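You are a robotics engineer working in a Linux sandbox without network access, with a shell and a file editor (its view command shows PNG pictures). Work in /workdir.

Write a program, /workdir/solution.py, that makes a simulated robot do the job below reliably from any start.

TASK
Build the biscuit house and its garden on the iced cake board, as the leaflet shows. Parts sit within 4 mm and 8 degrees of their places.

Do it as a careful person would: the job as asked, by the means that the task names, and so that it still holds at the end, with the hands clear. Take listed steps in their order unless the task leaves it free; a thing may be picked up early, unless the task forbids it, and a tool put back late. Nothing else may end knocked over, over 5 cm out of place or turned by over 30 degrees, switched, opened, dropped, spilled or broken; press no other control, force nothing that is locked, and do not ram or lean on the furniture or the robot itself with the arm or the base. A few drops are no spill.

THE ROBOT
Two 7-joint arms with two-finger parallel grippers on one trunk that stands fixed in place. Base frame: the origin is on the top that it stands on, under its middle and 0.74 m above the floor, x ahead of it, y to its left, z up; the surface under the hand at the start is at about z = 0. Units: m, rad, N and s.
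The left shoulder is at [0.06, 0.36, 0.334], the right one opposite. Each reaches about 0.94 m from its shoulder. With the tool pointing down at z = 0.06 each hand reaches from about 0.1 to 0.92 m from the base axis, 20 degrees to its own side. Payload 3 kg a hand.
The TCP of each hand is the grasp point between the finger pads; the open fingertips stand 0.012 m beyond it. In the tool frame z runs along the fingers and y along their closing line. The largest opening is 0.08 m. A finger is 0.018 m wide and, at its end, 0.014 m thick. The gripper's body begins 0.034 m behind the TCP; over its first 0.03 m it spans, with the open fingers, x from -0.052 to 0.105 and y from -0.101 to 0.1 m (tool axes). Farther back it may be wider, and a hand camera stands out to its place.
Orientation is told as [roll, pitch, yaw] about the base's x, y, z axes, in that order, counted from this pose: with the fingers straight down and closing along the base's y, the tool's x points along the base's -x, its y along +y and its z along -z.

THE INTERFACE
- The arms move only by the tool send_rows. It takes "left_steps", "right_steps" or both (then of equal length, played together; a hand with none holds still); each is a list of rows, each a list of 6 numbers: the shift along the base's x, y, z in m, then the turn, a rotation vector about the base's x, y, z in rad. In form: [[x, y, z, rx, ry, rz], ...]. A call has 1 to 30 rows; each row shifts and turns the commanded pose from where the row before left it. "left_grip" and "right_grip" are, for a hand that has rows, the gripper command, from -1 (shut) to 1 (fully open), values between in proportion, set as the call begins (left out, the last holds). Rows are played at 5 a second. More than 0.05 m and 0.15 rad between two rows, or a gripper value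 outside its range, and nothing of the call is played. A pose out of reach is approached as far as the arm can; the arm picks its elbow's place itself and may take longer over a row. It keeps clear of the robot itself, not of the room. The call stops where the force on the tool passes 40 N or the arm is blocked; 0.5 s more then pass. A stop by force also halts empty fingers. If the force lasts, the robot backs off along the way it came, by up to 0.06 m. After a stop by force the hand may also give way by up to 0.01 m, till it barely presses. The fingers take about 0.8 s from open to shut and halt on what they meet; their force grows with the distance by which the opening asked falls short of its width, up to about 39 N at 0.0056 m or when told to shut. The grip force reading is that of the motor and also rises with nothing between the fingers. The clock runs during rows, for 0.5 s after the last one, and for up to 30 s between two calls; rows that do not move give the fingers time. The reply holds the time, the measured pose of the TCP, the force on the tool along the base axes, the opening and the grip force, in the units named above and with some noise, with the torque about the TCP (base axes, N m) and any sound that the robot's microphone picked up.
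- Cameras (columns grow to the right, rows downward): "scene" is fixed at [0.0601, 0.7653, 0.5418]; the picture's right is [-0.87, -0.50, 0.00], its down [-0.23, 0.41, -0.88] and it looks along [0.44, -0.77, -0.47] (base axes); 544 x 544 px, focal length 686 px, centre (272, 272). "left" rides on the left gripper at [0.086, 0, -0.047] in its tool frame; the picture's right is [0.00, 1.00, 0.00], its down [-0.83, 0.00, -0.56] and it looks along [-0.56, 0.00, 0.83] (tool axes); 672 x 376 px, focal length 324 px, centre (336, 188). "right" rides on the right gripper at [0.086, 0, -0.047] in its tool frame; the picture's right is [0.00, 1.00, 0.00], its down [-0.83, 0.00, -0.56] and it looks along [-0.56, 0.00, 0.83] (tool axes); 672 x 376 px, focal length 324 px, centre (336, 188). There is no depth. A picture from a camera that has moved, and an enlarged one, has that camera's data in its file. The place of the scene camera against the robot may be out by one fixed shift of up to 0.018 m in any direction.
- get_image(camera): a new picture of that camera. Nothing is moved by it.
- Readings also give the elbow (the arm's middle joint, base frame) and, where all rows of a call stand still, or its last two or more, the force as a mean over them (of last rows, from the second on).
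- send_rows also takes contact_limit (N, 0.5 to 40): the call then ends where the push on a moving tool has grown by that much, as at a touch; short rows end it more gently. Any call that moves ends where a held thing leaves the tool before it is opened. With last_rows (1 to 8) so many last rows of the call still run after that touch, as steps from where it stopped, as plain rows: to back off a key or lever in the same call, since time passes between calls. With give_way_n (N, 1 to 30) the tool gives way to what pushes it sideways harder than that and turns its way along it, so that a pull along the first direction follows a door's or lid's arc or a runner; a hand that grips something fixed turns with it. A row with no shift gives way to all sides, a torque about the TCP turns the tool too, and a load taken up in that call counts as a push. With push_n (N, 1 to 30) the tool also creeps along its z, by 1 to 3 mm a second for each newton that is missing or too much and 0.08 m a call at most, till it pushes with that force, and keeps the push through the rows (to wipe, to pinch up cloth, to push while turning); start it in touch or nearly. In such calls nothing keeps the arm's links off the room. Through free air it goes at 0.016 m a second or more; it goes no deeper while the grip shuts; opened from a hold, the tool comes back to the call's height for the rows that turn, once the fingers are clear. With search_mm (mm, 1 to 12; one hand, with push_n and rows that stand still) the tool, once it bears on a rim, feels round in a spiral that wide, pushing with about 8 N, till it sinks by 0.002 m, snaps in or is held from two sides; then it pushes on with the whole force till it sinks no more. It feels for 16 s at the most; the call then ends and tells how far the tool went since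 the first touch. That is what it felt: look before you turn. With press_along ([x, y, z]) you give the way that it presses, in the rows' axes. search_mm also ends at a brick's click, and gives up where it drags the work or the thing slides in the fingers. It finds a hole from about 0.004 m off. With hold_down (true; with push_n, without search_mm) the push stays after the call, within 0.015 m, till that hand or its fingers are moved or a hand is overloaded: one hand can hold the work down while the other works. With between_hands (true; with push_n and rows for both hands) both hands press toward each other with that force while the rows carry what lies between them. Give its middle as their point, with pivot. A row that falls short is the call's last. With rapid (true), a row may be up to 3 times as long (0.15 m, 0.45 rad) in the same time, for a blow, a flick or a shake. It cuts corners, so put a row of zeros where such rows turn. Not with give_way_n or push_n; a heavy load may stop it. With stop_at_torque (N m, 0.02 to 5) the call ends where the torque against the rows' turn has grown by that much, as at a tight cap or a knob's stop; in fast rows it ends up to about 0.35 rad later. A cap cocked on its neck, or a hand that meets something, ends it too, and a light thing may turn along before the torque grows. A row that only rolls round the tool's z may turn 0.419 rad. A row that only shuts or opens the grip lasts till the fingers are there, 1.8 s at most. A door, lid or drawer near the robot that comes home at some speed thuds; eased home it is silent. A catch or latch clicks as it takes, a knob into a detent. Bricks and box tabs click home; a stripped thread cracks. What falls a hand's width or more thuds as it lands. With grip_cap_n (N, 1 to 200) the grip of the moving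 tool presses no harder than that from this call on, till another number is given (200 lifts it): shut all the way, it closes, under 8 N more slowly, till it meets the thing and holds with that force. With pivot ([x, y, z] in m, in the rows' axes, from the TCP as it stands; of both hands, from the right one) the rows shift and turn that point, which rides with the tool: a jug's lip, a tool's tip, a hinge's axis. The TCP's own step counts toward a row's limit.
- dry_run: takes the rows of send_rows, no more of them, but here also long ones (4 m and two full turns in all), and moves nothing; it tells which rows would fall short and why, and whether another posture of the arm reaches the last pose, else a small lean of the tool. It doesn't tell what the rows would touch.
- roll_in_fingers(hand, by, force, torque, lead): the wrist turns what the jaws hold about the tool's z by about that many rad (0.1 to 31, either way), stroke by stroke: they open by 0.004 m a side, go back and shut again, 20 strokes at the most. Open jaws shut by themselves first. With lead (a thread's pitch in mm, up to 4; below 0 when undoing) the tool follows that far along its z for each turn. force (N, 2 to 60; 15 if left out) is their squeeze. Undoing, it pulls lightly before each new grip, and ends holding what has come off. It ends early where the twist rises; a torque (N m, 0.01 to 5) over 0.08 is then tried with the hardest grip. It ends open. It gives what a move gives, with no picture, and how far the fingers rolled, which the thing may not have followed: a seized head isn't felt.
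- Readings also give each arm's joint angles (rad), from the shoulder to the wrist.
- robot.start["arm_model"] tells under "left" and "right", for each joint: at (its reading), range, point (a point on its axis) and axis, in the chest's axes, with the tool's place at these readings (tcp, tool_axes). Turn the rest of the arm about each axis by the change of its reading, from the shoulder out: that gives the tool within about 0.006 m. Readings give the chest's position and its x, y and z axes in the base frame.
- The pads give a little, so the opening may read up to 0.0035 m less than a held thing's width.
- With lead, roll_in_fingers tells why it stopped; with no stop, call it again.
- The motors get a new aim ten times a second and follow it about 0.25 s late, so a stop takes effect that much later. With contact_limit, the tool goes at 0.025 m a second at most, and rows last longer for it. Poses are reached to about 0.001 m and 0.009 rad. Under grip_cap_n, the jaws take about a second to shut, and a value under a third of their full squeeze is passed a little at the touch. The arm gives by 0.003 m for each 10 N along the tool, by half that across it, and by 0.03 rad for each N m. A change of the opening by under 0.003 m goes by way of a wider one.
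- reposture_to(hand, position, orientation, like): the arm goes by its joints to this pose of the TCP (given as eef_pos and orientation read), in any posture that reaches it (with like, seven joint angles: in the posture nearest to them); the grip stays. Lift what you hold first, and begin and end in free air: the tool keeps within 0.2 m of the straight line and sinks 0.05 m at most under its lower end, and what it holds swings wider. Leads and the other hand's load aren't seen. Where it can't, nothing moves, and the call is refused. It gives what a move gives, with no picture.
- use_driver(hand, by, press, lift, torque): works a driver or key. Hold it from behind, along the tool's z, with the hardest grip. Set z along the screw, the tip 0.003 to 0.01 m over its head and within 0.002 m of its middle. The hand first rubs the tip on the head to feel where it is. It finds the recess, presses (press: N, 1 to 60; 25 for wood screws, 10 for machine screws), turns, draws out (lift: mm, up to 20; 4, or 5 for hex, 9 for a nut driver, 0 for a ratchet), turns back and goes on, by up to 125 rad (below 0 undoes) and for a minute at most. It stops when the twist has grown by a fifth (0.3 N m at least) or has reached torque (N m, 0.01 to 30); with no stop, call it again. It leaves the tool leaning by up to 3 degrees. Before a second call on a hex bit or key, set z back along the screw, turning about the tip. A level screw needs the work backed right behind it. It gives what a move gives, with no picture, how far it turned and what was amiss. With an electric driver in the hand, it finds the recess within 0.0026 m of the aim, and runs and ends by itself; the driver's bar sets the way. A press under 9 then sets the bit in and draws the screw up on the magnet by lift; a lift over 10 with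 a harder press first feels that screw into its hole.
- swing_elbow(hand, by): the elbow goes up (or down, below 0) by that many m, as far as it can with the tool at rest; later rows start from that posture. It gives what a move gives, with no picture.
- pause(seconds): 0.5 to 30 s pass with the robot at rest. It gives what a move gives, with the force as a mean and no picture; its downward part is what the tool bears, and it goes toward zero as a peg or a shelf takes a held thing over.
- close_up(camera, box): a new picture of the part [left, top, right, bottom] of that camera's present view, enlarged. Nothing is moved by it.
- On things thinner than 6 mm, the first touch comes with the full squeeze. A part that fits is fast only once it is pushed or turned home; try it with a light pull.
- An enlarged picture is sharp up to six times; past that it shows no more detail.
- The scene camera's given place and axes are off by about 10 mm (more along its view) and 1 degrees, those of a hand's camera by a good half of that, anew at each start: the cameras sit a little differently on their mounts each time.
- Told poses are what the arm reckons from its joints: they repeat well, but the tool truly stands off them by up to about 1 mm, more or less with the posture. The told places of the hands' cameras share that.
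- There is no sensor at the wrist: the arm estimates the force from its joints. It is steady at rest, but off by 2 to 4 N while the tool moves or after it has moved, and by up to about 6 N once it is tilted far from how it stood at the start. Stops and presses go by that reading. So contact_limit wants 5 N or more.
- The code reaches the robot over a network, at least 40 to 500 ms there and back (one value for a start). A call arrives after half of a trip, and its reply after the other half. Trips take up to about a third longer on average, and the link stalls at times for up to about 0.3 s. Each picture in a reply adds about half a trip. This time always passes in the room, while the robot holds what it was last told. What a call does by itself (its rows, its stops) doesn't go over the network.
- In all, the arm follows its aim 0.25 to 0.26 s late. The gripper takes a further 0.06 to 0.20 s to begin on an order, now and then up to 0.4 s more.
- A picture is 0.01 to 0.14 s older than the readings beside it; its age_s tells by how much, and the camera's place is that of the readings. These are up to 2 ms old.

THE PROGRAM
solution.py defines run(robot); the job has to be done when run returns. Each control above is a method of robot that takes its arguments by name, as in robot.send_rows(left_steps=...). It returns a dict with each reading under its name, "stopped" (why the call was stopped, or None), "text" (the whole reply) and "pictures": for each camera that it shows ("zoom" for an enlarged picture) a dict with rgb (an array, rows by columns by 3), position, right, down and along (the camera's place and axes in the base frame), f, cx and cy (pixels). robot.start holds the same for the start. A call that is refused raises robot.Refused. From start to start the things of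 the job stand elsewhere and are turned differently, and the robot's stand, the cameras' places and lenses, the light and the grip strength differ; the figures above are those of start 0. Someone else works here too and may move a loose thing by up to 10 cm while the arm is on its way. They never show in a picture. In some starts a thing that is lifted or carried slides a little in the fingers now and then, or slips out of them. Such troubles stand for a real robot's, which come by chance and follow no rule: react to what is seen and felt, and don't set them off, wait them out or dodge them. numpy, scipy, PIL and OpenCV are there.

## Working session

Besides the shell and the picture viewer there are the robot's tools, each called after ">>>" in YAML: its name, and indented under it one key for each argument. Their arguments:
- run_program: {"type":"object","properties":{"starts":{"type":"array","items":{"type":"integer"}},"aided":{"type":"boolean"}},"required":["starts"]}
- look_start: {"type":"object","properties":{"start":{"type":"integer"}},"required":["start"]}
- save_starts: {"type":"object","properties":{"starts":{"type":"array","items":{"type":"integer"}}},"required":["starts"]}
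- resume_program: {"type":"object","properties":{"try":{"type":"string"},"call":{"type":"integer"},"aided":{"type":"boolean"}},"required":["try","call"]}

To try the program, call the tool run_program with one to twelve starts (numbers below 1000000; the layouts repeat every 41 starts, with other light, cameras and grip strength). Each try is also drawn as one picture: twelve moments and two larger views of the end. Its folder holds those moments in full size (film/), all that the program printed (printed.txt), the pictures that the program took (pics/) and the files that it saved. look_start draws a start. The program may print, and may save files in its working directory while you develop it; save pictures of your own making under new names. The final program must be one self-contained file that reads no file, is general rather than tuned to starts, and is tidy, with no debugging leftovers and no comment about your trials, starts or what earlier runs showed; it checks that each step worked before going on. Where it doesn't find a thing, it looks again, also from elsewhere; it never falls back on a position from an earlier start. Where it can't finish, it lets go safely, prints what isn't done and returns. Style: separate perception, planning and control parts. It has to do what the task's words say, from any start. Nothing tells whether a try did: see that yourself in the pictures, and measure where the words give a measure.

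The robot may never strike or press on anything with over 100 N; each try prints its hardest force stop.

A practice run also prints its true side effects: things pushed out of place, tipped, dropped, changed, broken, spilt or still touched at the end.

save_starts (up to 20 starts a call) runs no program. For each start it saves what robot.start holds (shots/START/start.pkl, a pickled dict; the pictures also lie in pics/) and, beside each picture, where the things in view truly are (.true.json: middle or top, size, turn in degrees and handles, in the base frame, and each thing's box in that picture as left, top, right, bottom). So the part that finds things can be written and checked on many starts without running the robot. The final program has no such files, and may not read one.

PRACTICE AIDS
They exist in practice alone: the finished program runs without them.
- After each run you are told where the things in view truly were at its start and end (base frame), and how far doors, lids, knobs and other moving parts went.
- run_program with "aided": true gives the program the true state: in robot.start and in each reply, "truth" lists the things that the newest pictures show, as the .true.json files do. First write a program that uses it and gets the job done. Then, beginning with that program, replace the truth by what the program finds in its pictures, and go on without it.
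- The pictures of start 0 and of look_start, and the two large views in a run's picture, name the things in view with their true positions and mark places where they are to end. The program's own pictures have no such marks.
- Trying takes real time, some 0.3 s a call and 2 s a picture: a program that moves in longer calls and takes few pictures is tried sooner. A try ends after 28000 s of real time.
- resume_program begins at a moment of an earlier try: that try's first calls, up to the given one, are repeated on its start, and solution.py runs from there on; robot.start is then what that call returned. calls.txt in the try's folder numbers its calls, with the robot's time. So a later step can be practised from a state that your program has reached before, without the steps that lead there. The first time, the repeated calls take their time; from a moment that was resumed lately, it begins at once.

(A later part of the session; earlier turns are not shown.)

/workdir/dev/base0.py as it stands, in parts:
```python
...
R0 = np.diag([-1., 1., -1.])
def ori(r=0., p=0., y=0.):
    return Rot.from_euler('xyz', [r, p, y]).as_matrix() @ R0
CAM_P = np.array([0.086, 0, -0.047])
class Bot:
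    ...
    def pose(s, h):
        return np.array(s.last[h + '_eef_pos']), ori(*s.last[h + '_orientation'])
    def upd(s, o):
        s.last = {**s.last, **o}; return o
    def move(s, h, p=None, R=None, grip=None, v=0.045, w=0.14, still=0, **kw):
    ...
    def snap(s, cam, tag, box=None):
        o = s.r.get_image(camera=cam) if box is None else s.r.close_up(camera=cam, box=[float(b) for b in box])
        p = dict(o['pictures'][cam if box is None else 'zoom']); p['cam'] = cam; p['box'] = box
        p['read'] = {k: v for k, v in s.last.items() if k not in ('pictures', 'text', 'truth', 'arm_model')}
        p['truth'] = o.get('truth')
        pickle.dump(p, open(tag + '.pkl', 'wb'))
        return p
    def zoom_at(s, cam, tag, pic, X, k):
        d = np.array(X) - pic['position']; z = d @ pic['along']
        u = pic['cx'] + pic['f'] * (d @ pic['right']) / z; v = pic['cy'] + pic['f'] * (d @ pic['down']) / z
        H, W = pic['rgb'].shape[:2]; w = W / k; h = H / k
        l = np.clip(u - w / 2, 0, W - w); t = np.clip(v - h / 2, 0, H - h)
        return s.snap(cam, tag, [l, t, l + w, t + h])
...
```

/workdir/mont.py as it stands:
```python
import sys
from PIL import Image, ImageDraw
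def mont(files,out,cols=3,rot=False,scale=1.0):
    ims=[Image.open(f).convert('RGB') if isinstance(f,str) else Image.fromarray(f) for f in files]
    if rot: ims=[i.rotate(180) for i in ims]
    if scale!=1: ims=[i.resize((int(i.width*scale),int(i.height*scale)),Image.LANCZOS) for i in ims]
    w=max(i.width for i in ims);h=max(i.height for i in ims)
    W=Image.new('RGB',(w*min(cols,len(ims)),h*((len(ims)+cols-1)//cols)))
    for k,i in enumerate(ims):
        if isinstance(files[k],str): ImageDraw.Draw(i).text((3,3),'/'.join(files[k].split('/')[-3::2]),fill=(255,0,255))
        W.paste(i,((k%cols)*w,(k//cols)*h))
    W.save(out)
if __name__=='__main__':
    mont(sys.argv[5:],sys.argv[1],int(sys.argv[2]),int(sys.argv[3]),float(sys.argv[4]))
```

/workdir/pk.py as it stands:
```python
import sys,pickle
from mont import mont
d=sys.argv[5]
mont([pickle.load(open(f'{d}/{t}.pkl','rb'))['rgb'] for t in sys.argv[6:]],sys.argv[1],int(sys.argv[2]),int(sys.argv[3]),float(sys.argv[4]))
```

View /tmp/b.png

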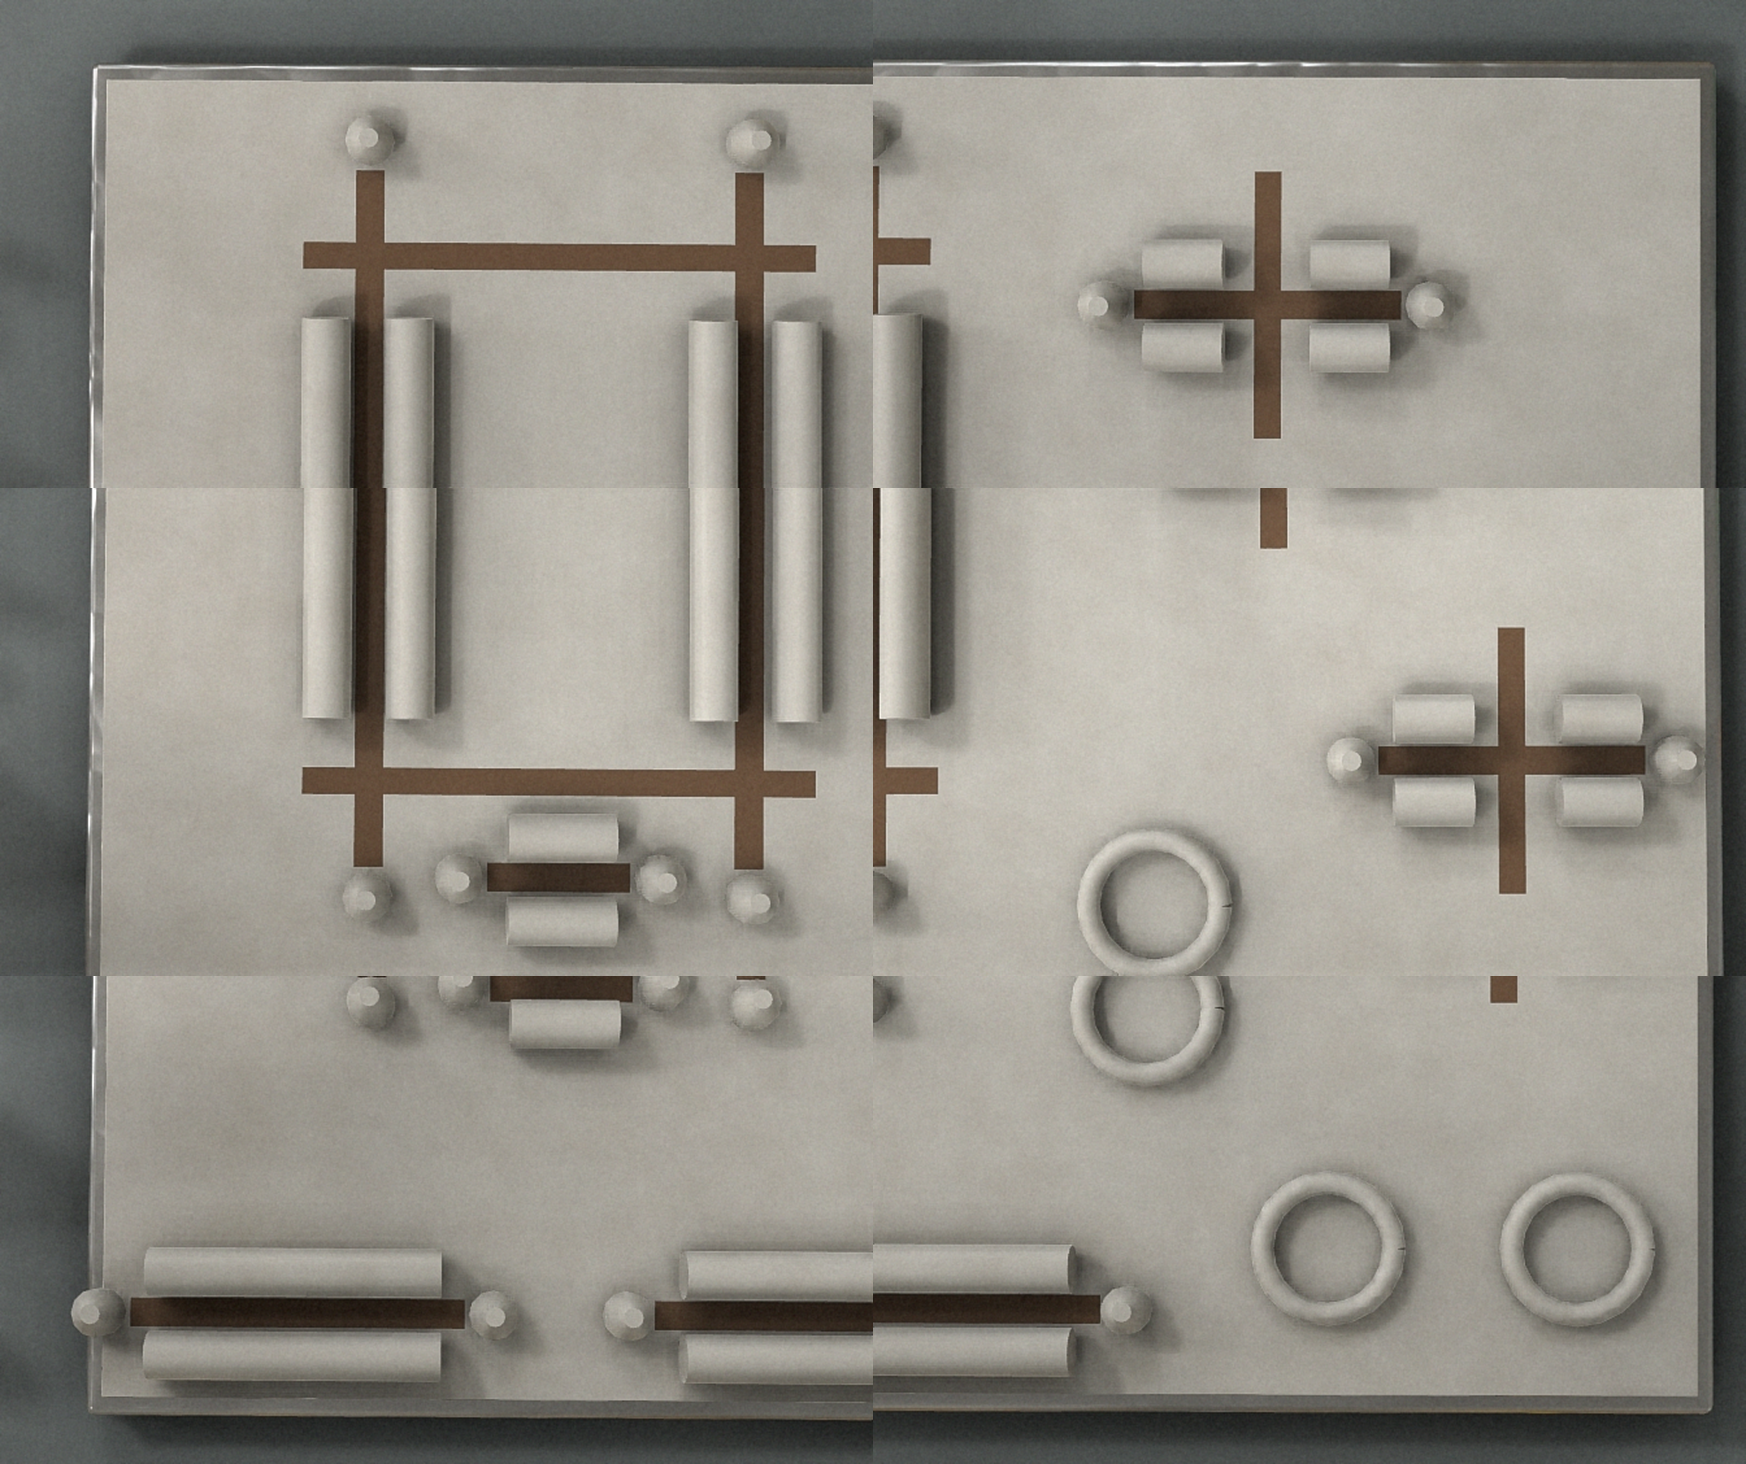

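```bash
cd /workdir; cat > dev/fitboard.py <<'E'
import numpy as np, pickle, glob, cv2, sys
from scipy.spatial.transform import Rotation as Rot
from scipy.optimize import least_squares
from scipy.ndimage import map_coordinates
pics=[pickle.load(open(f,'rb')) for f in sorted(glob.glob('runs/007_start0/cal*.pkl')+glob.glob('runs/007_start0/top*.pkl')+glob.glob('runs/007_start0/low*.pkl'))]
names=sorted(glob.glob('runs/007_start0/cal*.pkl')+glob.glob('runs/007_start0/top*.pkl')+glob.glob('runs/007_start0/low*.pkl'))
# params
P0=dict(rx=0,ry=0,rz=0,tx=0,ty=0,tz=0,fs=0,k1=0,z=0.022,yaw=0,hx=0.391,hy=0.057,ws=0.04,gs=0.044,gl=0.054,wl=0.062,t1x=0.424,t1y=-0.071,t2x=0.351,t2y=-0.121,tl=0.028,w=0.003,bias=0)
keys=list(P0)
def model(g):
    S=[] # point, outward normal
    w=g['w']
    def seg(a,b,n,k):
        for t in (np.arange(k)+.5)/k: S.append((np.array(a)*(1-t)+np.array(b)*t,n))
    for sx in (-1,1):
        x=g['hx']+sx*g['gs']
        for e in (-1,1):
            for sy in (-1,1):
                seg((x+e*w,g['hy']+sy*(0.002 if sx>0 else 0.02)),(x+e*w,g['hy']+sy*0.034),(e,0),6)
                seg((x+e*w,g['hy']+sy*0.045),(x+e*w,g['hy']+sy*0.053),(e,0),2)
                seg((g['hx']+sx*0.049,g['hy']+sy*g['ws']+e*w),(g['hx']+sx*0.058,g['hy']+sy*g['ws']+e*w),(0,e),3)
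            seg((x-0.002,g['hy']+e*g['gl']),(x+0.002,g['hy']+e*g['gl']),(0,e),2)
    for tx,ty in ((g['t1x'],g['t1y']),(g['t2x'],g['t2y'])):
        for sx in (-1,1):
            for e in (-1,1): seg((tx+sx*0.016,ty+e*w),(tx+sx*0.027,ty+e*w),(0,e),3)
            seg((tx+sx*g['tl'],ty-.002),(tx+sx*g['tl'],ty+.002),(sx,0),2)
    X=np.array([s[0] for s in S]);N=np.array([s[1] for s in S],float)
    c,s=np.cos(g['yaw']),np.sin(g['yaw']);R=np.array([[c,-s],[s,c]])
    X=(X-[0.355,0])@R.T+[0.355,0];N=N@R.T
    return np.c_[X,np.full(len(X),g['z'])],np.c_[N,np.zeros(len(X))]
def proj(p,g,X):
    R=np.c_[p['right'],p['down'],p['along']]; u,_,v=np.linalg.svd(R);R=u@v
    c=p['position']+R@[g['tx'],g['ty'],g['tz']];R=R@Rot.from_rotvec([g['rx'],g['ry'],g['rz']]).as_matrix()
    d=(X-c)@R;q=d[:,:2]/d[:,2:];q=q*(1+g['fs']+g['k1']*(q**2).sum(1,keepdims=True))
    return q*p['f']+[p['cx']-.5,p['cy']-.5]
def measure(p,g,rng):
    X,N=model(g);u=proj(p,g,X);T=np.c_[-N[:,1],N[:,0],N[:,2]]
    t=proj(p,g,X+1e-4*T)-u;t/=np.linalg.norm(t,axis=1,keepdims=True);n=np.c_[t[:,1],-t[:,0]]
    n*=np.sign(((proj(p,g,X+1e-4*N)-u)*n).sum(1))[:,None]
    r=max(rng*p['f']/0.28,2);s=np.arange(-r-2,r+2.01,0.25)
    q=u[:,None]+s[None,:,None]*n[:,None]
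    im=p['rgb'].astype(float).mean(2)
    pr=np.mean([map_coordinates(im,[(q+o*t[:,None])[...,1],(q+o*t[:,None])[...,0]],order=1,cval=np.nan) for o in (-1,0,1)],0)
    from scipy.ndimage import gaussian_filter1d
    gr=gaussian_filter1d(pr,3,axis=1,order=1)*4
    ok=np.isfinite(gr).all(1);gr=np.nan_to_num(gr)
    k=gr[:,8:-8].argmax(1)+8;i=np.arange(len(X));a,b,c=gr[i,k-1],gr[i,k],gr[i,k+1]
    ok&=(b>15)&(b>=a)&(b>=c)
    off=s[k]+0.25*0.5*(a-c)/np.minimum(a-2*b+c,-1e-9)
    return np.where(ok)[0],(u+off[:,None]*n)[ok],n[ok]
g=dict(P0)
if __name__=='__main__':
  for it,(rng,free) in enumerate([(0.009,keys[:6]),(0.006,keys[:6]),(0.004,keys[:6]+keys[8:]),(0.002,keys[:6]+keys[8:]),(0.001,keys[:6]+keys[8:]),(0.001,keys),(0.001,keys)]):
    M=[measure(p,g,rng) for p in pics]
    def res(x,split=False):
        h={**g,**dict(zip(free,x))};X,_=model(h)
        r=[(((proj(p,h,X[i])-u)*n).sum(1)+h['bias'])*280/p['f'] for p,(i,u,n) in zip(pics,M)]
        return r if split else np.concatenate(r)
    o=least_squares(res,[g[k] for k in free],loss='cauchy',f_scale=rng*200,x_scale=1e-3)
    g.update(zip(free,o.x));print(it,np.median(abs(o.fun)),len(o.fun),{k:round(float(v)*1000,2) for k,v in g.items()})
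  for nme,r,(i,u,n) in zip(names,res(o.x,True),M):
    if len(r)>5:
        sh=least_squares(lambda s:n@s-r,[0,0],loss='cauchy',f_scale=.1).x
        print(nme[-10:],len(r),np.round(np.median(abs(r)),3),np.round(sh,2),np.round(np.median(abs(r-n@sh)),3))
  pickle.dump(g,open('dev/g0.pkl','wb'))
E
python3 dev/fitboard.py
```

```text
0 0.5195651632704732 2162 {'rx': -5.15, 'ry': -7.86, 'rz': -2.08, 'tx': 3.79, 'ty': 0.5, 'tz': -2.65, 'fs': 0.0, 'k1': 0.0, 'z': 22.0, 'yaw': 0.0, 'hx': 391.0, 'hy': 57.0, 'ws': 40.0, 'gs': 44.0, 'gl': 54.0, 'wl': 62.0, 't1x': 424.0, 't1y': -71.0, 't2x': 351.0, 't2y': -121.0, 'tl': 28.0, 'w': 3.0, 'bias': 0.0}
1 0.5105535090968055 2235 {'rx': -4.83, 'ry': -7.71, 'rz': -1.91, 'tx': 3.77, 'ty': 0.61, 'tz': -2.64, 'fs': 0.0, 'k1': 0.0, 'z': 22.0, 'yaw': 0.0, 'hx': 391.0, 'hy': 57.0, 'ws': 40.0, 'gs': 44.0, 'gl': 54.0, 'wl': 62.0, 't1x': 424.0, 't1y': -71.0, 't2x': 351.0, 't2y': -121.0, 'tl': 28.0, 'w': 3.0, 'bias': 0.0}
2 0.12046579522195702 2241 {'rx': -8.8, 'ry': -1.53, 'rz': -3.96, 'tx': 1.52, 'ty': -0.76, 'tz': 0.45, 'fs': 0.0, 'k1': 0.0, 'z': 22.18, 'yaw': 0.87, 'hx': 390.48, 'hy': 55.16, 'ws': 39.99, 'gs': 44.02, 'gl': 54.06, 'wl': 161.95, 't1x': 423.45, 't1y': -69.86, 't2x': 350.44, 't2y': -119.85, 'tl': 28.08, 'w': 2.92, 'bias': -123.31}
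3 0.11202547738925557 2254 {'rx': -8.67, 'ry': -1.22, 'rz': -4.06, 'tx': 1.4, 'ty': -0.69, 'tz': 0.53, 'fs': 0.0, 'k1': 0.0, 'z': 22.23, 'yaw': 1.08, 'hx': 390.48, 'hy': 55.12, 'ws': 39.97, 'gs': 44.0, 'gl': 54.04, 'wl': 5239.53, 't1x': 423.45, 't1y': -69.83, 't2x': 350.46, 't2y': -119.79, 'tl': 28.06, 'w': 2.92, 'bias': -119.28}
4 0.10026708960871739 2249 {'rx': -8.36, 'ry': -0.89, 'rz': -4.2, 'tx': 1.26, 'ty': -0.53, 'tz': 0.68, 'fs': 0.0, 'k1': 0.0, 'z': 22.34, 'yaw': 1.29, 'hx': 390.51, 'hy': 55.04, 'ws': 39.93, 'gs': 43.95, 'gl': 53.99, 'wl': 972748.23, 't1x': 423.46, 't1y': -69.78, 't2x': 350.52, 't2y': -119.69, 'tl': 28.03, 'w': 2.91, 'bias': -117.08}
5 0.09866134555135565 2247 {'rx': -8.76, 'ry': -0.28, 'rz': -4.72, 'tx': 1.08, 'ty': -0.66, 'tz': 0.42, 'fs': 3.33, 'k1': -1.52, 'z': 22.31, 'yaw': 1.91, 'hx': 390.49, 'hy': 54.92, 'ws': 39.86, 'gs': 43.86, 'gl': 53.91, 'wl': -40855436.59, 't1x': 423.37, 't1y': -69.65, 't2x': 350.56, 't2y': -119.47, 'tl': 27.99, 'w': 2.91, 'bias': -124.62}
6 0.09776979652903307 2232 {'rx': -8.87, 'ry': -0.02, 'rz': -4.86, 'tx': 1.01, 'ty': -0.69, 'tz': 0.46, 'fs': 3.88, 'k1': -1.96, 'z': 22.31, 'yaw': 2.1, 'hx': 390.48, 'hy': 54.88, 'ws': 39.84, 'gs': 43.83, 'gl': 53.88, 'wl': -4984363264.37, 't1x': 423.34, 't1y': -69.6, 't2x': 350.58, 't2y': -119.4, 'tl': 27.98, 'w': 2.9, 'bias': -125.66}
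0/cal0.pkl 128 0.092 [0.08 0.08] 0.052
/cal0a.pkl 105 0.071 [ 0.07 -0.06] 0.056
/cal0b.pkl 82 0.078 [ 0.11 -0.  ] 0.063
0/cal1.pkl 128 0.115 [-0.17  0.01] 0.094
/cal1a.pkl 96 0.075 [-0.06 -0.05] 0.06
/cal1b.pkl 80 0.065 [-0.07  0.01] 0.05
0/cal2.pkl 128 0.057 [ 0.03 -0.01] 0.061
/cal2a.pkl 91 0.067 [ 0.14 -0.04] 0.049
/cal2b.pkl 59 0.021 [ 0.   -0.02] 0.025
0/cal3.pkl 128 0.118 [-0.11 -0.05] 0.079
/cal3a.pkl 96 0.101 [-0.08  0.01] 0.072
/cal3b.pkl 50 0.076 [-0.09 -0.06] 0.041
0/cal4.pkl 128 0.395 [0.53 0.13] 0.069
/cal4a.pkl 96 0.368 [0.45 0.07] 0.075
/cal4b.pkl 32 0.136 [0.28 0.12] 0.035
0/cal5.pkl 128 0.102 [-0.18 -0.08] 0.08
/cal5a.pkl 102 0.074 [-0.2  -0.15] 0.067
/cal5b.pkl 49 0.098 [-0.15 -0.12] 0.076
0/cal6.pkl 128 0.108 [-0.02  0.12] 0.074
/cal6a.pkl 96 0.069 [0.05 0.02] 0.06
/cal6b.pkl 32 0.207 [-0.02  0.26] 0.064
0/low0.pkl 104 0.127 [-0.04  0.05] 0.129
/low0a.pkl 38 0.077 [-0.01 -0.05] 0.053
0/top2.pkl 48 0.129 [ 0.34 -0.08] 0.071
0/top3.pkl 12 0.109 [ 0.9  -0.08] 0.038
0/top4.pkl 48 0.75 [ 0.53 -0.77] 0.043
0/top5.pkl 18 0.764 [ 1.   -0.35] 0.065
```

```bash
cd /workdir; cat > dev/tri.py <<'E'
import numpy as np,pickle,json,glob
def start(s): return pickle.load(open(f'/workdir/shots/{s}/start.pkl','rb'))
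def things(s):
    th={}
    for f in glob.glob(f'/workdir/shots/{s}/pics/*.true.json'):
        for t in json.load(open(f))['things']: th[(t['name'],tuple(t['centre']))]=t
    return list(th.values())
def offset(s):
    g=[t['centre'] for t in things(s) if t['name']=='biscuit gable']; g=max(g); return np.array([g[0]-0.47,g[1]-0.285,0])
def ray(p,u,v):
    d=p['right']*(u-p['cx'])/p['f']+p['down']*(v-p['cy'])/p['f']+p['along'];return d/np.linalg.norm(d)
def proj(p,X):
    d=np.atleast_2d(X)-p['position'];z=d@p['along'];return np.c_[p['cx']+p['f']*(d@p['right'])/z,p['cy']+p['f']*(d@p['down'])/z],z
def hit(s,u,v,ax,val):
    p=start(s)['pictures']['scene'];d=ray(p,u,v);c=p['position']-offset(s);return np.round(c+d*(val-c[ax])/d[ax],3)
E
cat > /tmp/t.py <<'E'
import sys;sys.path.insert(0,'dev')
from tri import *
from PIL import Image
print([ (s,tuple(np.round(offset(s)[:2],3).tolist())) for s in range(41)])
k=1.2
print('corner',hit(21,245/k,297/k,2,0),hit(16,(925-652)/k,288/k,2,0),hit(23,(1556-1304)/k,221/k,2,0))
for y in (-0.68,):
  print('bracket',hit(21,263/k,175/k,1,y),hit(21,375/k,175/k,1,y),hit(16,(954-652)/k,145/k,1,y),hit(16,(1083-652)/k,145/k,1,y))
for y in (-0.42,-0.45,-0.48,-0.51):
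  print('shelf',y,hit(21,393/k,115/k,1,y),hit(21,203/k,115/k,1,y),hit(23,(1683-1304)/k,65/k,1,y),'tub',hit(21,203/k,62/k,1,y),hit(21,310/k,18/k,1,y-0.08))
for t in ('hand0','hand1'):
    p=pickle.load(open(f'runs/007_start0/{t}.pkl','rb'))
    im=Image.fromarray(p['rgb']).resize((672*5,376*5),Image.BICUBIC);import cv2;im=np.array(im)
    c=np.array(p['read']['left_eef_pos'])
    for a in np.arange(-0.12,0.121,0.02):
        for b in np.arange(-0.02,0.2,0.02):
            u,_=proj(p,c+[a,0,b]);cv2.circle(im,tuple((u[0]*5).astype(int)),4 if abs(a)<1e-6 or abs(b)<1e-6 else 2,(255,0,0),-1)
    Image.fromarray(im[560:,1000:2400]).rotate(180).save(f'/tmp/{t}.png')
E
python3 /tmp/t.py; python3 mont.py /tmp/a.png 2 0 0.7 /tmp/hand0.png /tmp/hand1.png
```

```text
[(0, (0.0, 0.0)), (1, (0.0, 0.0)), (2, (0.0, 0.0)), (3, (0.0, 0.0)), (4, (0.0, 0.0)), (5, (-0.05, -0.1)), (6, (0.0, -0.05)), (7, (0.0, 0.0)), (8, (0.0, 0.0)), (9, (0.0, -0.1)), (10, (0.0, 0.0)), (11, (0.0, -0.2)), (12, (0.0, 0.0)), (13, (0.0, -0.1)), (14, (0.0, 0.0)), (15, (0.0, 0.0)), (16, (0.0, -0.1)), (17, (0.0, -0.2)), (18, (0.0, 0.0)), (19, (0.0, -0.2)), (20, (0.0, 0.0)), (21, (0.0, -0.2)), (22, (0.0, 0.0)), (23, (0.0, 0.0)), (24, (0.0, -0.2)), (25, (0.0, 0.0)), (26, (0.0, 0.0)), (27, (0.0, -0.05)), (28, (0.0, -0.2)), (29, (0.0, 0.0)), (30, (0.0, -0.1)), (31, (0.0, -0.1)), (32, (0.0, 0.0)), (33, (0.0, -0.1)), (34, (0.0, -0.2)), (35, (0.0, 0.0)), (36, (0.0, 0.0)), (37, (0.0, 0.0)), (38, (0.0, 0.0)), (39, (0.0, 0.0)), (40, (0.0, 0.0))]
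corner [ 0.701 -0.604  0.   ] [ 0.752 -0.772  0.   ] [ 0.705 -0.65   0.   ]
bracket [ 0.681 -0.68   0.239] [ 0.45  -0.68   0.244] [ 0.664 -0.68   0.277] [ 0.437 -0.68   0.28 ]
shelf -0.42 [ 0.378 -0.42   0.36 ] [ 0.7   -0.42   0.359] [ 0.391 -0.42   0.366] tub [ 0.696 -0.42   0.444] [ 0.534 -0.5    0.516]
shelf -0.45 [ 0.382 -0.45   0.359] [ 0.712 -0.45   0.359] [ 0.396 -0.45   0.362] tub [ 0.708 -0.45   0.445] [ 0.542 -0.53   0.519]
shelf -0.48 [ 0.387 -0.48   0.359] [ 0.725 -0.48   0.359] [ 0.401 -0.48   0.358] tub [ 0.721 -0.48   0.447] [ 0.549 -0.56   0.522]
shelf -0.51 [ 0.391 -0.51   0.359] [ 0.737 -0.51   0.358] [ 0.405 -0.51   0.355] tub [ 0.733 -0.51   0.449] [ 0.557 -0.59   0.526]
```

View /tmp/a.png

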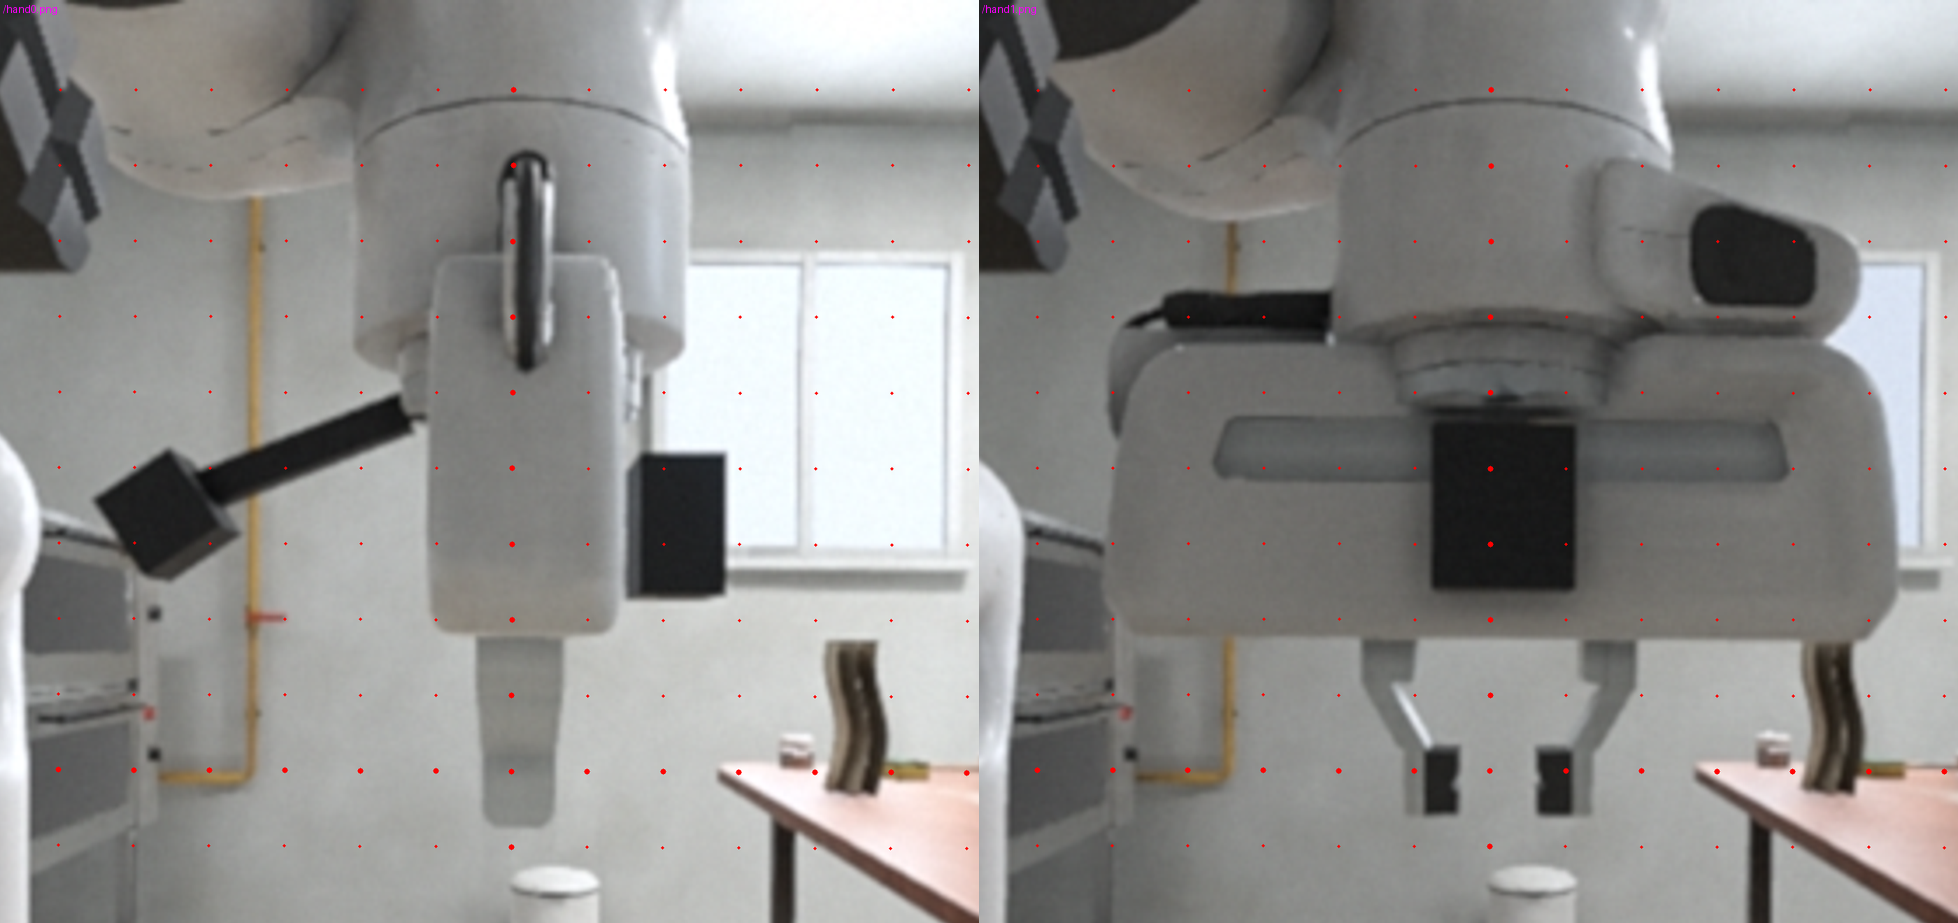

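```bash
cd /workdir; cat > dev/kin0.py <<'E'
def rodrigues(axis, ang):
    K = np.array([[0, -axis[2], axis[1]], [axis[2], 0, -axis[0]], [-axis[1], axis[0], 0]])
    a = np.asarray(ang)[..., None, None]
    return np.eye(3) + np.sin(a) * K + (1 - np.cos(a)) * (K @ K)
class Arm:
    def __init__(s, start, h):
        m = start['arm_model'][h]; c = np.array(start['chest position'])
        s.at = np.array(m['at']); s.lim = np.array(m['range']); s.pt = np.array(m['point']) + c
        s.ax = np.array(m['axis']); s.ax /= np.linalg.norm(s.ax, axis=1, keepdims=True)
        s.tcp = np.array(m['tcp']) + c; s.Rt = Rot.from_matrix(np.array(m['tool_axes']).T).as_matrix()
    def fk(s, q):
        q = np.atleast_2d(q); n = len(q); R = np.tile(np.eye(3), (n, 1, 1)); t = np.zeros((n, 3)); P = []; A = []
        for j in range(7):
            P.append(R @ s.pt[j] + t); A.append(R @ s.ax[j])
            R = R @ rodrigues(s.ax[j], q[:, j] - s.at[j]); t = P[-1] - R @ s.pt[j]
        return R @ s.tcp + t, R @ s.Rt, np.stack(P, 1), np.stack(A, 1)
    def ik(s, p, R, n=60):
        rng = np.random.default_rng(0); mid = np.array([0, 0, 0, 2.2, 0, 1.2, -0.78])
        q = np.clip(mid + rng.normal(size=(n, 7)) * [.8, .5, .8, .4, .8, .6, 1.5], s.lim[:, 0], s.lim[:, 1])
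        for _ in range(50):
            x, Rx, P, A = s.fk(q)
            e = np.c_[p - x, 0.3 * Rot.from_matrix(R @ Rx.transpose(0, 2, 1)).as_rotvec()]
            J = np.concatenate([np.cross(A, x[:, None] - P), 0.3 * A], 2)
            d = (J @ np.linalg.solve(J.transpose(0, 2, 1) @ J + 1e-4 * np.eye(6), e[..., None]))[..., 0]
            d /= np.maximum(1, abs(d).max(1, keepdims=True) / 0.4)
            q = np.clip(q + d, s.lim[:, 0] + .12, s.lim[:, 1] - .12)
        q = q[np.linalg.norm(e, axis=1) < 1e-3]
        c = (((q - mid) * [.5, .5, 1, 1, 1, .5, .3]) ** 2).sum(1)
        return q[np.argsort(c)]
def goto(b, h, p, R):
    q = b.arms[h].ik(np.array(p), R)
    if not len(q): print('NO IK', h, p); return None
    t0 = b.last['clock']
    try:
        o = b.upd(b.r.reposture_to(hand=h, position=list(map(float, p)), orientation=Rot.from_matrix(R @ R0.T).as_euler('xyz').tolist(), like=q[0].tolist()))
    except b.r.Refused as e:
        print('REFUSED', h, p, e); return None
    pm, Rm = b.pose(h)
    print('goto', h, round(o['clock'] - t0, 1), o['stopped'], q[0].round(2), (o[h + '_joint angles'] - q[0]).round(2), ((pm - p) * 1e3).round(1), Rot.from_matrix(Rm @ R.T).as_rotvec().round(3))
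    return o
def golook(b, h, X, dist, R):
    return goto(b, h, np.array(X) - dist * (R @ np.array([-0.562, 0, 0.827])) - R @ CAM_P, R)
def gw(w): return w / 0.04 - 1
E
cat dev/base0.py dev/kin0.py - > solution.py <<'E'
def tr(o, name):
    return [(t['centre'], t['yaw'], t['tilt']) for t in o['truth'] if name in t['name']]
def run(robot):
    b = Bot(robot); b.arms = {h: Arm(robot.start, h) for h in ('left', 'right')}
    H = np.pi / 2
    o = goto(b, 'right', [0.25, -0.15, 0.25], ori(0, 0, H)); print(o['text'])
    for k, X in enumerate(([0.42, 0.15, 0.35], [0.55, 0.0, 0.40], [0.55, -0.15, 0.2])):
        goto(b, 'left', X, ori(0, -0.8, -H)); b.move('left', still=2); b.snap('left', f'room{k}')
    def show(h, g, name, x, y, top, depth, yaw, S):
        R = ori(0, 0, yaw)
        goto(b, h, [x, y, 0.19], R)
        b.move(h, [x, y, top + 0.02], R, grip=gw(0.024), still=1)
        b.move(h, [x, y, top - depth], R, v=0.01, still=1)
        o = b.move(h, [x, y, top - depth], R, grip=-1, still=3, grip_cap_n=15)
        print(name, 'grip', o[h + '_gripper_width'], o[h + '_finger_force'], o[h + '_ft_force'], o[h + '_eef_pos'])
        b.move(h, [x, y, 0.21], R, v=0.03, still=1)
        p = b.snap(h, name + '_own')
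        goto(b, h, S, ori())
        c = np.array(S) - [0, 0, top / 2 - depth - 0.005]
        golook(b, g, c, 0.30, ori(0, -0.85, -yaw)); b.move(g, still=2)
        p = b.snap(g, name + '_a'); b.zoom_at(g, name + '_az', p, c, min(6, 0.26 / (top - 0.005), 4 if h == 'left' else 6))
        print(tr(p, name), b.pose(h)[0])
        goto(b, h, S, ori(0, 0, np.pi))
        p = b.snap(g, name + '_b'); b.zoom_at(g, name + '_bz', p, c, min(6, 0.26 / (top - 0.005), 4 if h == 'left' else 6))
        goto(b, h, [x, y, 0.21], R)
        b.move(h, [x, y, top - depth + 0.02], R, still=1)
        o = b.move(h, [x, y, top - depth + 0.001], R, v=0.005, contact_limit=8)
        b.move(h, grip=gw(0.024), still=3)
        b.move(h, [x, y, 0.19], R)
    for a in [('wall', 0.286, 0.285, 0.068, 0.006), ('roof', 0.378, 0.285, 0.08, 0.002), ('gable', 0.424, 0.285, 0.11, 0.012)]:
        show('left', 'right', *a, -H, [0.42, 0.14, 0.25])
    goto(b, 'left', [0.4, 0.25, 0.3], ori(0, -0.5, -H))
    for a in [('fence', 0.36, -0.24, 0.044, 0.008), ('short', 0.415, -0.24, 0.058, 0.006), ('tall', 0.47, -0.24, 0.085, 0.014), ('door', 0.305, -0.24, 0.055, 0.008)]:
        show('right', 'left', *a, H, [0.42, -0.15, 0.22])
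    goto(b, 'right', [0.42, -0.33, 0.22], ori(0, 0, H))
    for k, (pi, ya) in enumerate([(-0.3, -2.2), (-0.3, -1.2)]):
        golook(b, 'left', [0.17, -0.22, 0.02], 0.22, ori(0, pi, ya)); b.move('left', still=2)
        p = b.snap('left', f'chim{k}'); b.zoom_at('left', f'chim{k}z', p, [0.17, -0.22, 0.02], 4); b.zoom_at('left', f'gum{k}z', p, [0.194, -0.137, 0.01], 6)
    golook(b, 'left', [0.38, -0.28, 0.02], 0.3, ori(0, -0.3, -1.3)); b.move('left', still=2)
    p = b.snap('left', 'rack'); b.zoom_at('left', 'rackz', p, [0.38, -0.26, 0.03], 2.3)
E
```

```text
(no output)
```

>>> run_program:
  starts: [0]
  aided: true

```text
start 0: the program ran to its end; ended at 237 s after 155 calls; force stops 1, the hardest at 40 N; side effects: house wall1 broken; picture: runs/008_start0/film.png
truly, at the start (base frame, m): biscuit wall middle [0.24, 0.285, 0.039], turned -90.0 degrees; biscuit roof middle [0.332, 0.285, 0.045], turned -90.0 degrees; biscuit gable middle [0.424, 0.285, 0.06], turned -90.0 degrees; biscuit fence middle [0.36, -0.24, 0.027], turned -90.0 degrees; short tree half middle [0.415, -0.24, 0.034], turned -90.0 degrees; tall tree half middle [0.47, -0.24, 0.048], turned -90.0 degrees; biscuit wall middle [0.286, 0.285, 0.039], turned -90.0 degrees; biscuit roof middle [0.378, 0.285, 0.045], turned -90.0 degrees; biscuit gable middle [0.47, 0.285, 0.06], turned -90.0 degrees; biscuit fence middle [0.36, -0.345, 0.027], turned -90.0 degrees; short tree half middle [0.415, -0.345, 0.034], turned -90.0 degrees; tall tree half middle [0.47, -0.345, 0.048], turned -90.0 degrees; biscuit door middle [0.305, -0.24, 0.032], turned -90.0 degrees; purple gumdrop middle [0.507, -0.389, 0.01], turned 66.0 degrees; orange gumdrop middle [0.496, -0.431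, 0.01], turned -63.0 degrees; biscuit house leaflet middle [0.622, 0.198, 0.133], turned -93.0 degrees
truly, at the end (base frame, m): biscuit wall middle [0.24, 0.285, 0.039], turned -90.0 degrees; biscuit roof middle [0.332, 0.285, 0.045], turned -90.0 degrees; biscuit gable middle [0.424, 0.285, 0.06], turned -90.0 degrees; biscuit fence middle [0.36, -0.24, 0.027], turned -90.0 degrees; short tree half middle [0.415, -0.241, 0.034], turned -90.0 degrees; tall tree half middle [0.469, -0.239, 0.048], turned -90.0 degrees; biscuit wall middle [0.286, 0.293, 0.037], turned -90.0 degrees; biscuit roof middle [0.378, 0.285, 0.045], turned -90.0 degrees; biscuit gable middle [0.47, 0.285, 0.06], turned -90.0 degrees; biscuit fence middle [0.36, -0.345, 0.027], turned -90.0 degrees; short tree half middle [0.415, -0.345, 0.034], turned -90.0 degrees; tall tree half middle [0.47, -0.345, 0.048], turned -90.0 degrees; biscuit door middle [0.305, -0.241, 0.032], turned -90.0 degrees; biscuit chimney middle [0.17, -0.22, 0.021], turned -153.0 degrees; yellow gumdrop middle [0.194, -0.137, 0.01], turned -126.0 degrees; purple gumdrop middle [0.507, -0.389, 0.01], turned 66.0 degrees
0.003 -0.001]
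[([0.421, -0.15, 0.203], 180.0, 0), ([0.415, -0.345, 0.034], -90.0, 0)] [ 0.4202 -0.15    0.2205]
goto right 5.5 None [ 0.48 -0.22  0.05  2.63  0.02  0.72 -2.62] [ 0.04  0.   -0.04  0.   -0.01 -0.    0.01] [ 0.2  0.5 -0.5] [-0.    -0.002 -0.004]
goto right 3.1 None [ 0.28 -0.32  0.05  2.77  0.02  0.69 -1.26] [-0.01  0.    0.01 -0.01  0.    0.01 -0.  ] [ 0.4 -0.1 -0.1] [-0.003  0.003  0.001]
goto right 1.1 None [ 0.25 -0.12  0.04  2.62  0.01  0.63 -1.29] [-0.    0.    0.01 -0.    0.   -0.   -0.  ] [ 0.5  0.2 -0.4] [0.    0.    0.002]
tall grip 0.0053 17.4 [-0.4, 1.9, 1.9] [0.4702, -0.2402, 0.0706]
goto right 3.5 None [ 0.42 -0.22  0.11  2.63  0.04  0.72  0.5 ] [-0.01  0.    0.01 -0.    0.01 -0.   -0.01] [0.1 0.2 0. ] [0.002 0.    0.008]
goto left 0.9 None [ 0.56 -0.22 -0.    2.61  1.33  0.72 -2.07] [-0.   -0.    0.   -0.   -0.    0.01  0.  ] [-0.1 -0.1  0.1] [-0.001  0.003  0.   ]
[([0.421, -0.15, 0.197], 180.0, 0), ([0.47, -0.345, 0.048], -90.0, 0)] [ 0.4201 -0.1497  0.2199]
goto right 5.5 None [ 0.48 -0.22  0.05  2.63  0.02  0.72 -2.62] [ 0.06  0.   -0.06 -0.   -0.02 -0.    0.02] [ 0.1  0.4 -0.4] [ 0.002 -0.    -0.006]
goto right 3.1 None [ 0.25 -0.16  0.04  2.61  0.01  0.69 -1.29] [ 0.03  0.   -0.03 -0.   -0.01  0.    0.01] [0.2 0.1 0.1] [0.    0.    0.002]
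NO IK right [0.305, -0.24, 0.19]
door grip 0.0057 9.3 [-0.6, 0.6, 3.4] [0.3052, -0.2403, 0.0472]
goto right 4.1 None [ 0.42 -0.22  0.11  2.63  0.04  0.72  0.5 ] [-0.01 -0.    0.01  0.    0.01 -0.   -0.01] [ 0.2  0.4 -0.1] [ 0.002 -0.002  0.005]
goto left 0.9 None [ 0.55 -0.24  0.01  2.61  1.3   0.72 -2.04] [ 0. -0. -0.  0. -0.  0.  0.] [-0.2  0.2 -0.2] [-0.001  0.003  0.   ]
[([0.42, -0.15, 0.205], 180.0, 0)] [ 0.4201 -0.1498  0.2199]
goto right 5.5 None [ 0.48 -0.22  0.05  2.63  0.02  0.72 -2.62] [ 0.   -0.   -0.   -0.   -0.    0.    0.01] [0.  0.3 0.1] [-0.002 -0.002 -0.004]
NO IK right [0.305, -0.24, 0.21]
goto right 3.3 None [ 0.14 -0.39 -0.06  2.8  -0.04  0.73 -1.46] [ 0.01 -0.   -0.01  0.   -0.   -0.   -0.  ] [-0.3 -0.1 -0.2] [ 0.002 -0.002  0.002]
goto left 2.3 None [ 0.76  0.29  0.49  2.36  0.32  0.37 -1.26] [-0.02  0.    0.02  0.   -0.01 -0.    0.01] [-0.5  0.2 -0.5] [-0.     0.003  0.002]
goto left 3.9 None [ 1.35  0.19  0.02  2.52 -0.38  0.14  0.54] [ 0.05 -0.   -0.04  0.    0.02 -0.01 -0.01] [-0.5 -0.1 -0.1] [-0.004 -0.001  0.003]
goto left 2.7 None [ 0.83  0.22  0.23  2.31  0.08  0.33 -0.33] [ 0.02 -0.   -0.02  0.    0.01 -0.   -0.  ] [-0.2  0.6 -0.3] [-0.001  0.002  0.005]
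```

```bash
cd /workdir; grep -v "^goto.*None" runs/008_start0/printed.txt | cut -c1-250 | grep -v "^left_\|^right_\|^chest"; python3 pk.py /tmp/b.png 3 1 1 runs/008_start0 wall_own wall_az wall_bz roof_own roof_az roof_bz gable_own gable_az gable_bz room0 room1 room2
```

```text
clock: 2.7
NO IK left [0.286, 0.285, 0.19]
STOP stopped in row 2 (left hand): the force on the tool passed its limit at 40 N (the readings are from after the stop); the commanded pose is now the measured one
wall grip 0.0239 0.0 [-0.8, 0.5, 1.6] [0.2915, 0.2804, 0.0744]
[([0.24, 0.285, 0.039], -90.0, 0), ([0.286, 0.293, 0.037], -90.0, 0)] [0.4201 0.1403 0.2501]
NO IK left [0.286, 0.285, 0.21]
roof grip 0.0053 21.2 [0.0, 1.9, 1.9] [0.3786, 0.2849, 0.0783]
[([0.332, 0.285, 0.045], -90.0, 0), ([0.419, 0.14, 0.217], 0.0, 0)] [0.4204 0.1402 0.25  ]
gable grip 0.0055 21.7 [-0.1, 2.6, 1.3] [0.4244, 0.2852, 0.0977]
[([0.419, 0.14, 0.212], 0.0, 0), ([0.47, 0.285, 0.06], -90.0, 0)] [0.4196 0.1402 0.2499]
fence grip 0.0057 14.7 [1.4, 1.1, 1.2] [0.3602, -0.2401, 0.036]
[([0.421, -0.15, 0.211], -180.0, 0), ([0.36, -0.345, 0.027], -90.0, 0)] [ 0.4204 -0.1499  0.2203]
short grip 0.0053 25.0 [0.4, 2.0, 1.6] [0.416, -0.24, 0.0515]
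[([0.421, -0.15, 0.203], 180.0, 0), ([0.415, -0.345, 0.034], -90.0, 0)] [ 0.4202 -0.15    0.2205]
tall grip 0.0053 17.4 [-0.4, 1.9, 1.9] [0.4702, -0.2402, 0.0706]
[([0.421, -0.15, 0.197], 180.0, 0), ([0.47, -0.345, 0.048], -90.0, 0)] [ 0.4201 -0.1497  0.2199]
NO IK right [0.305, -0.24, 0.19]
door grip 0.0057 9.3 [-0.6, 0.6, 3.4] [0.3052, -0.2403, 0.0472]
[([0.42, -0.15, 0.205], 180.0, 0)] [ 0.4201 -0.1498  0.2199]
NO IK right [0.305, -0.24, 0.21]
```

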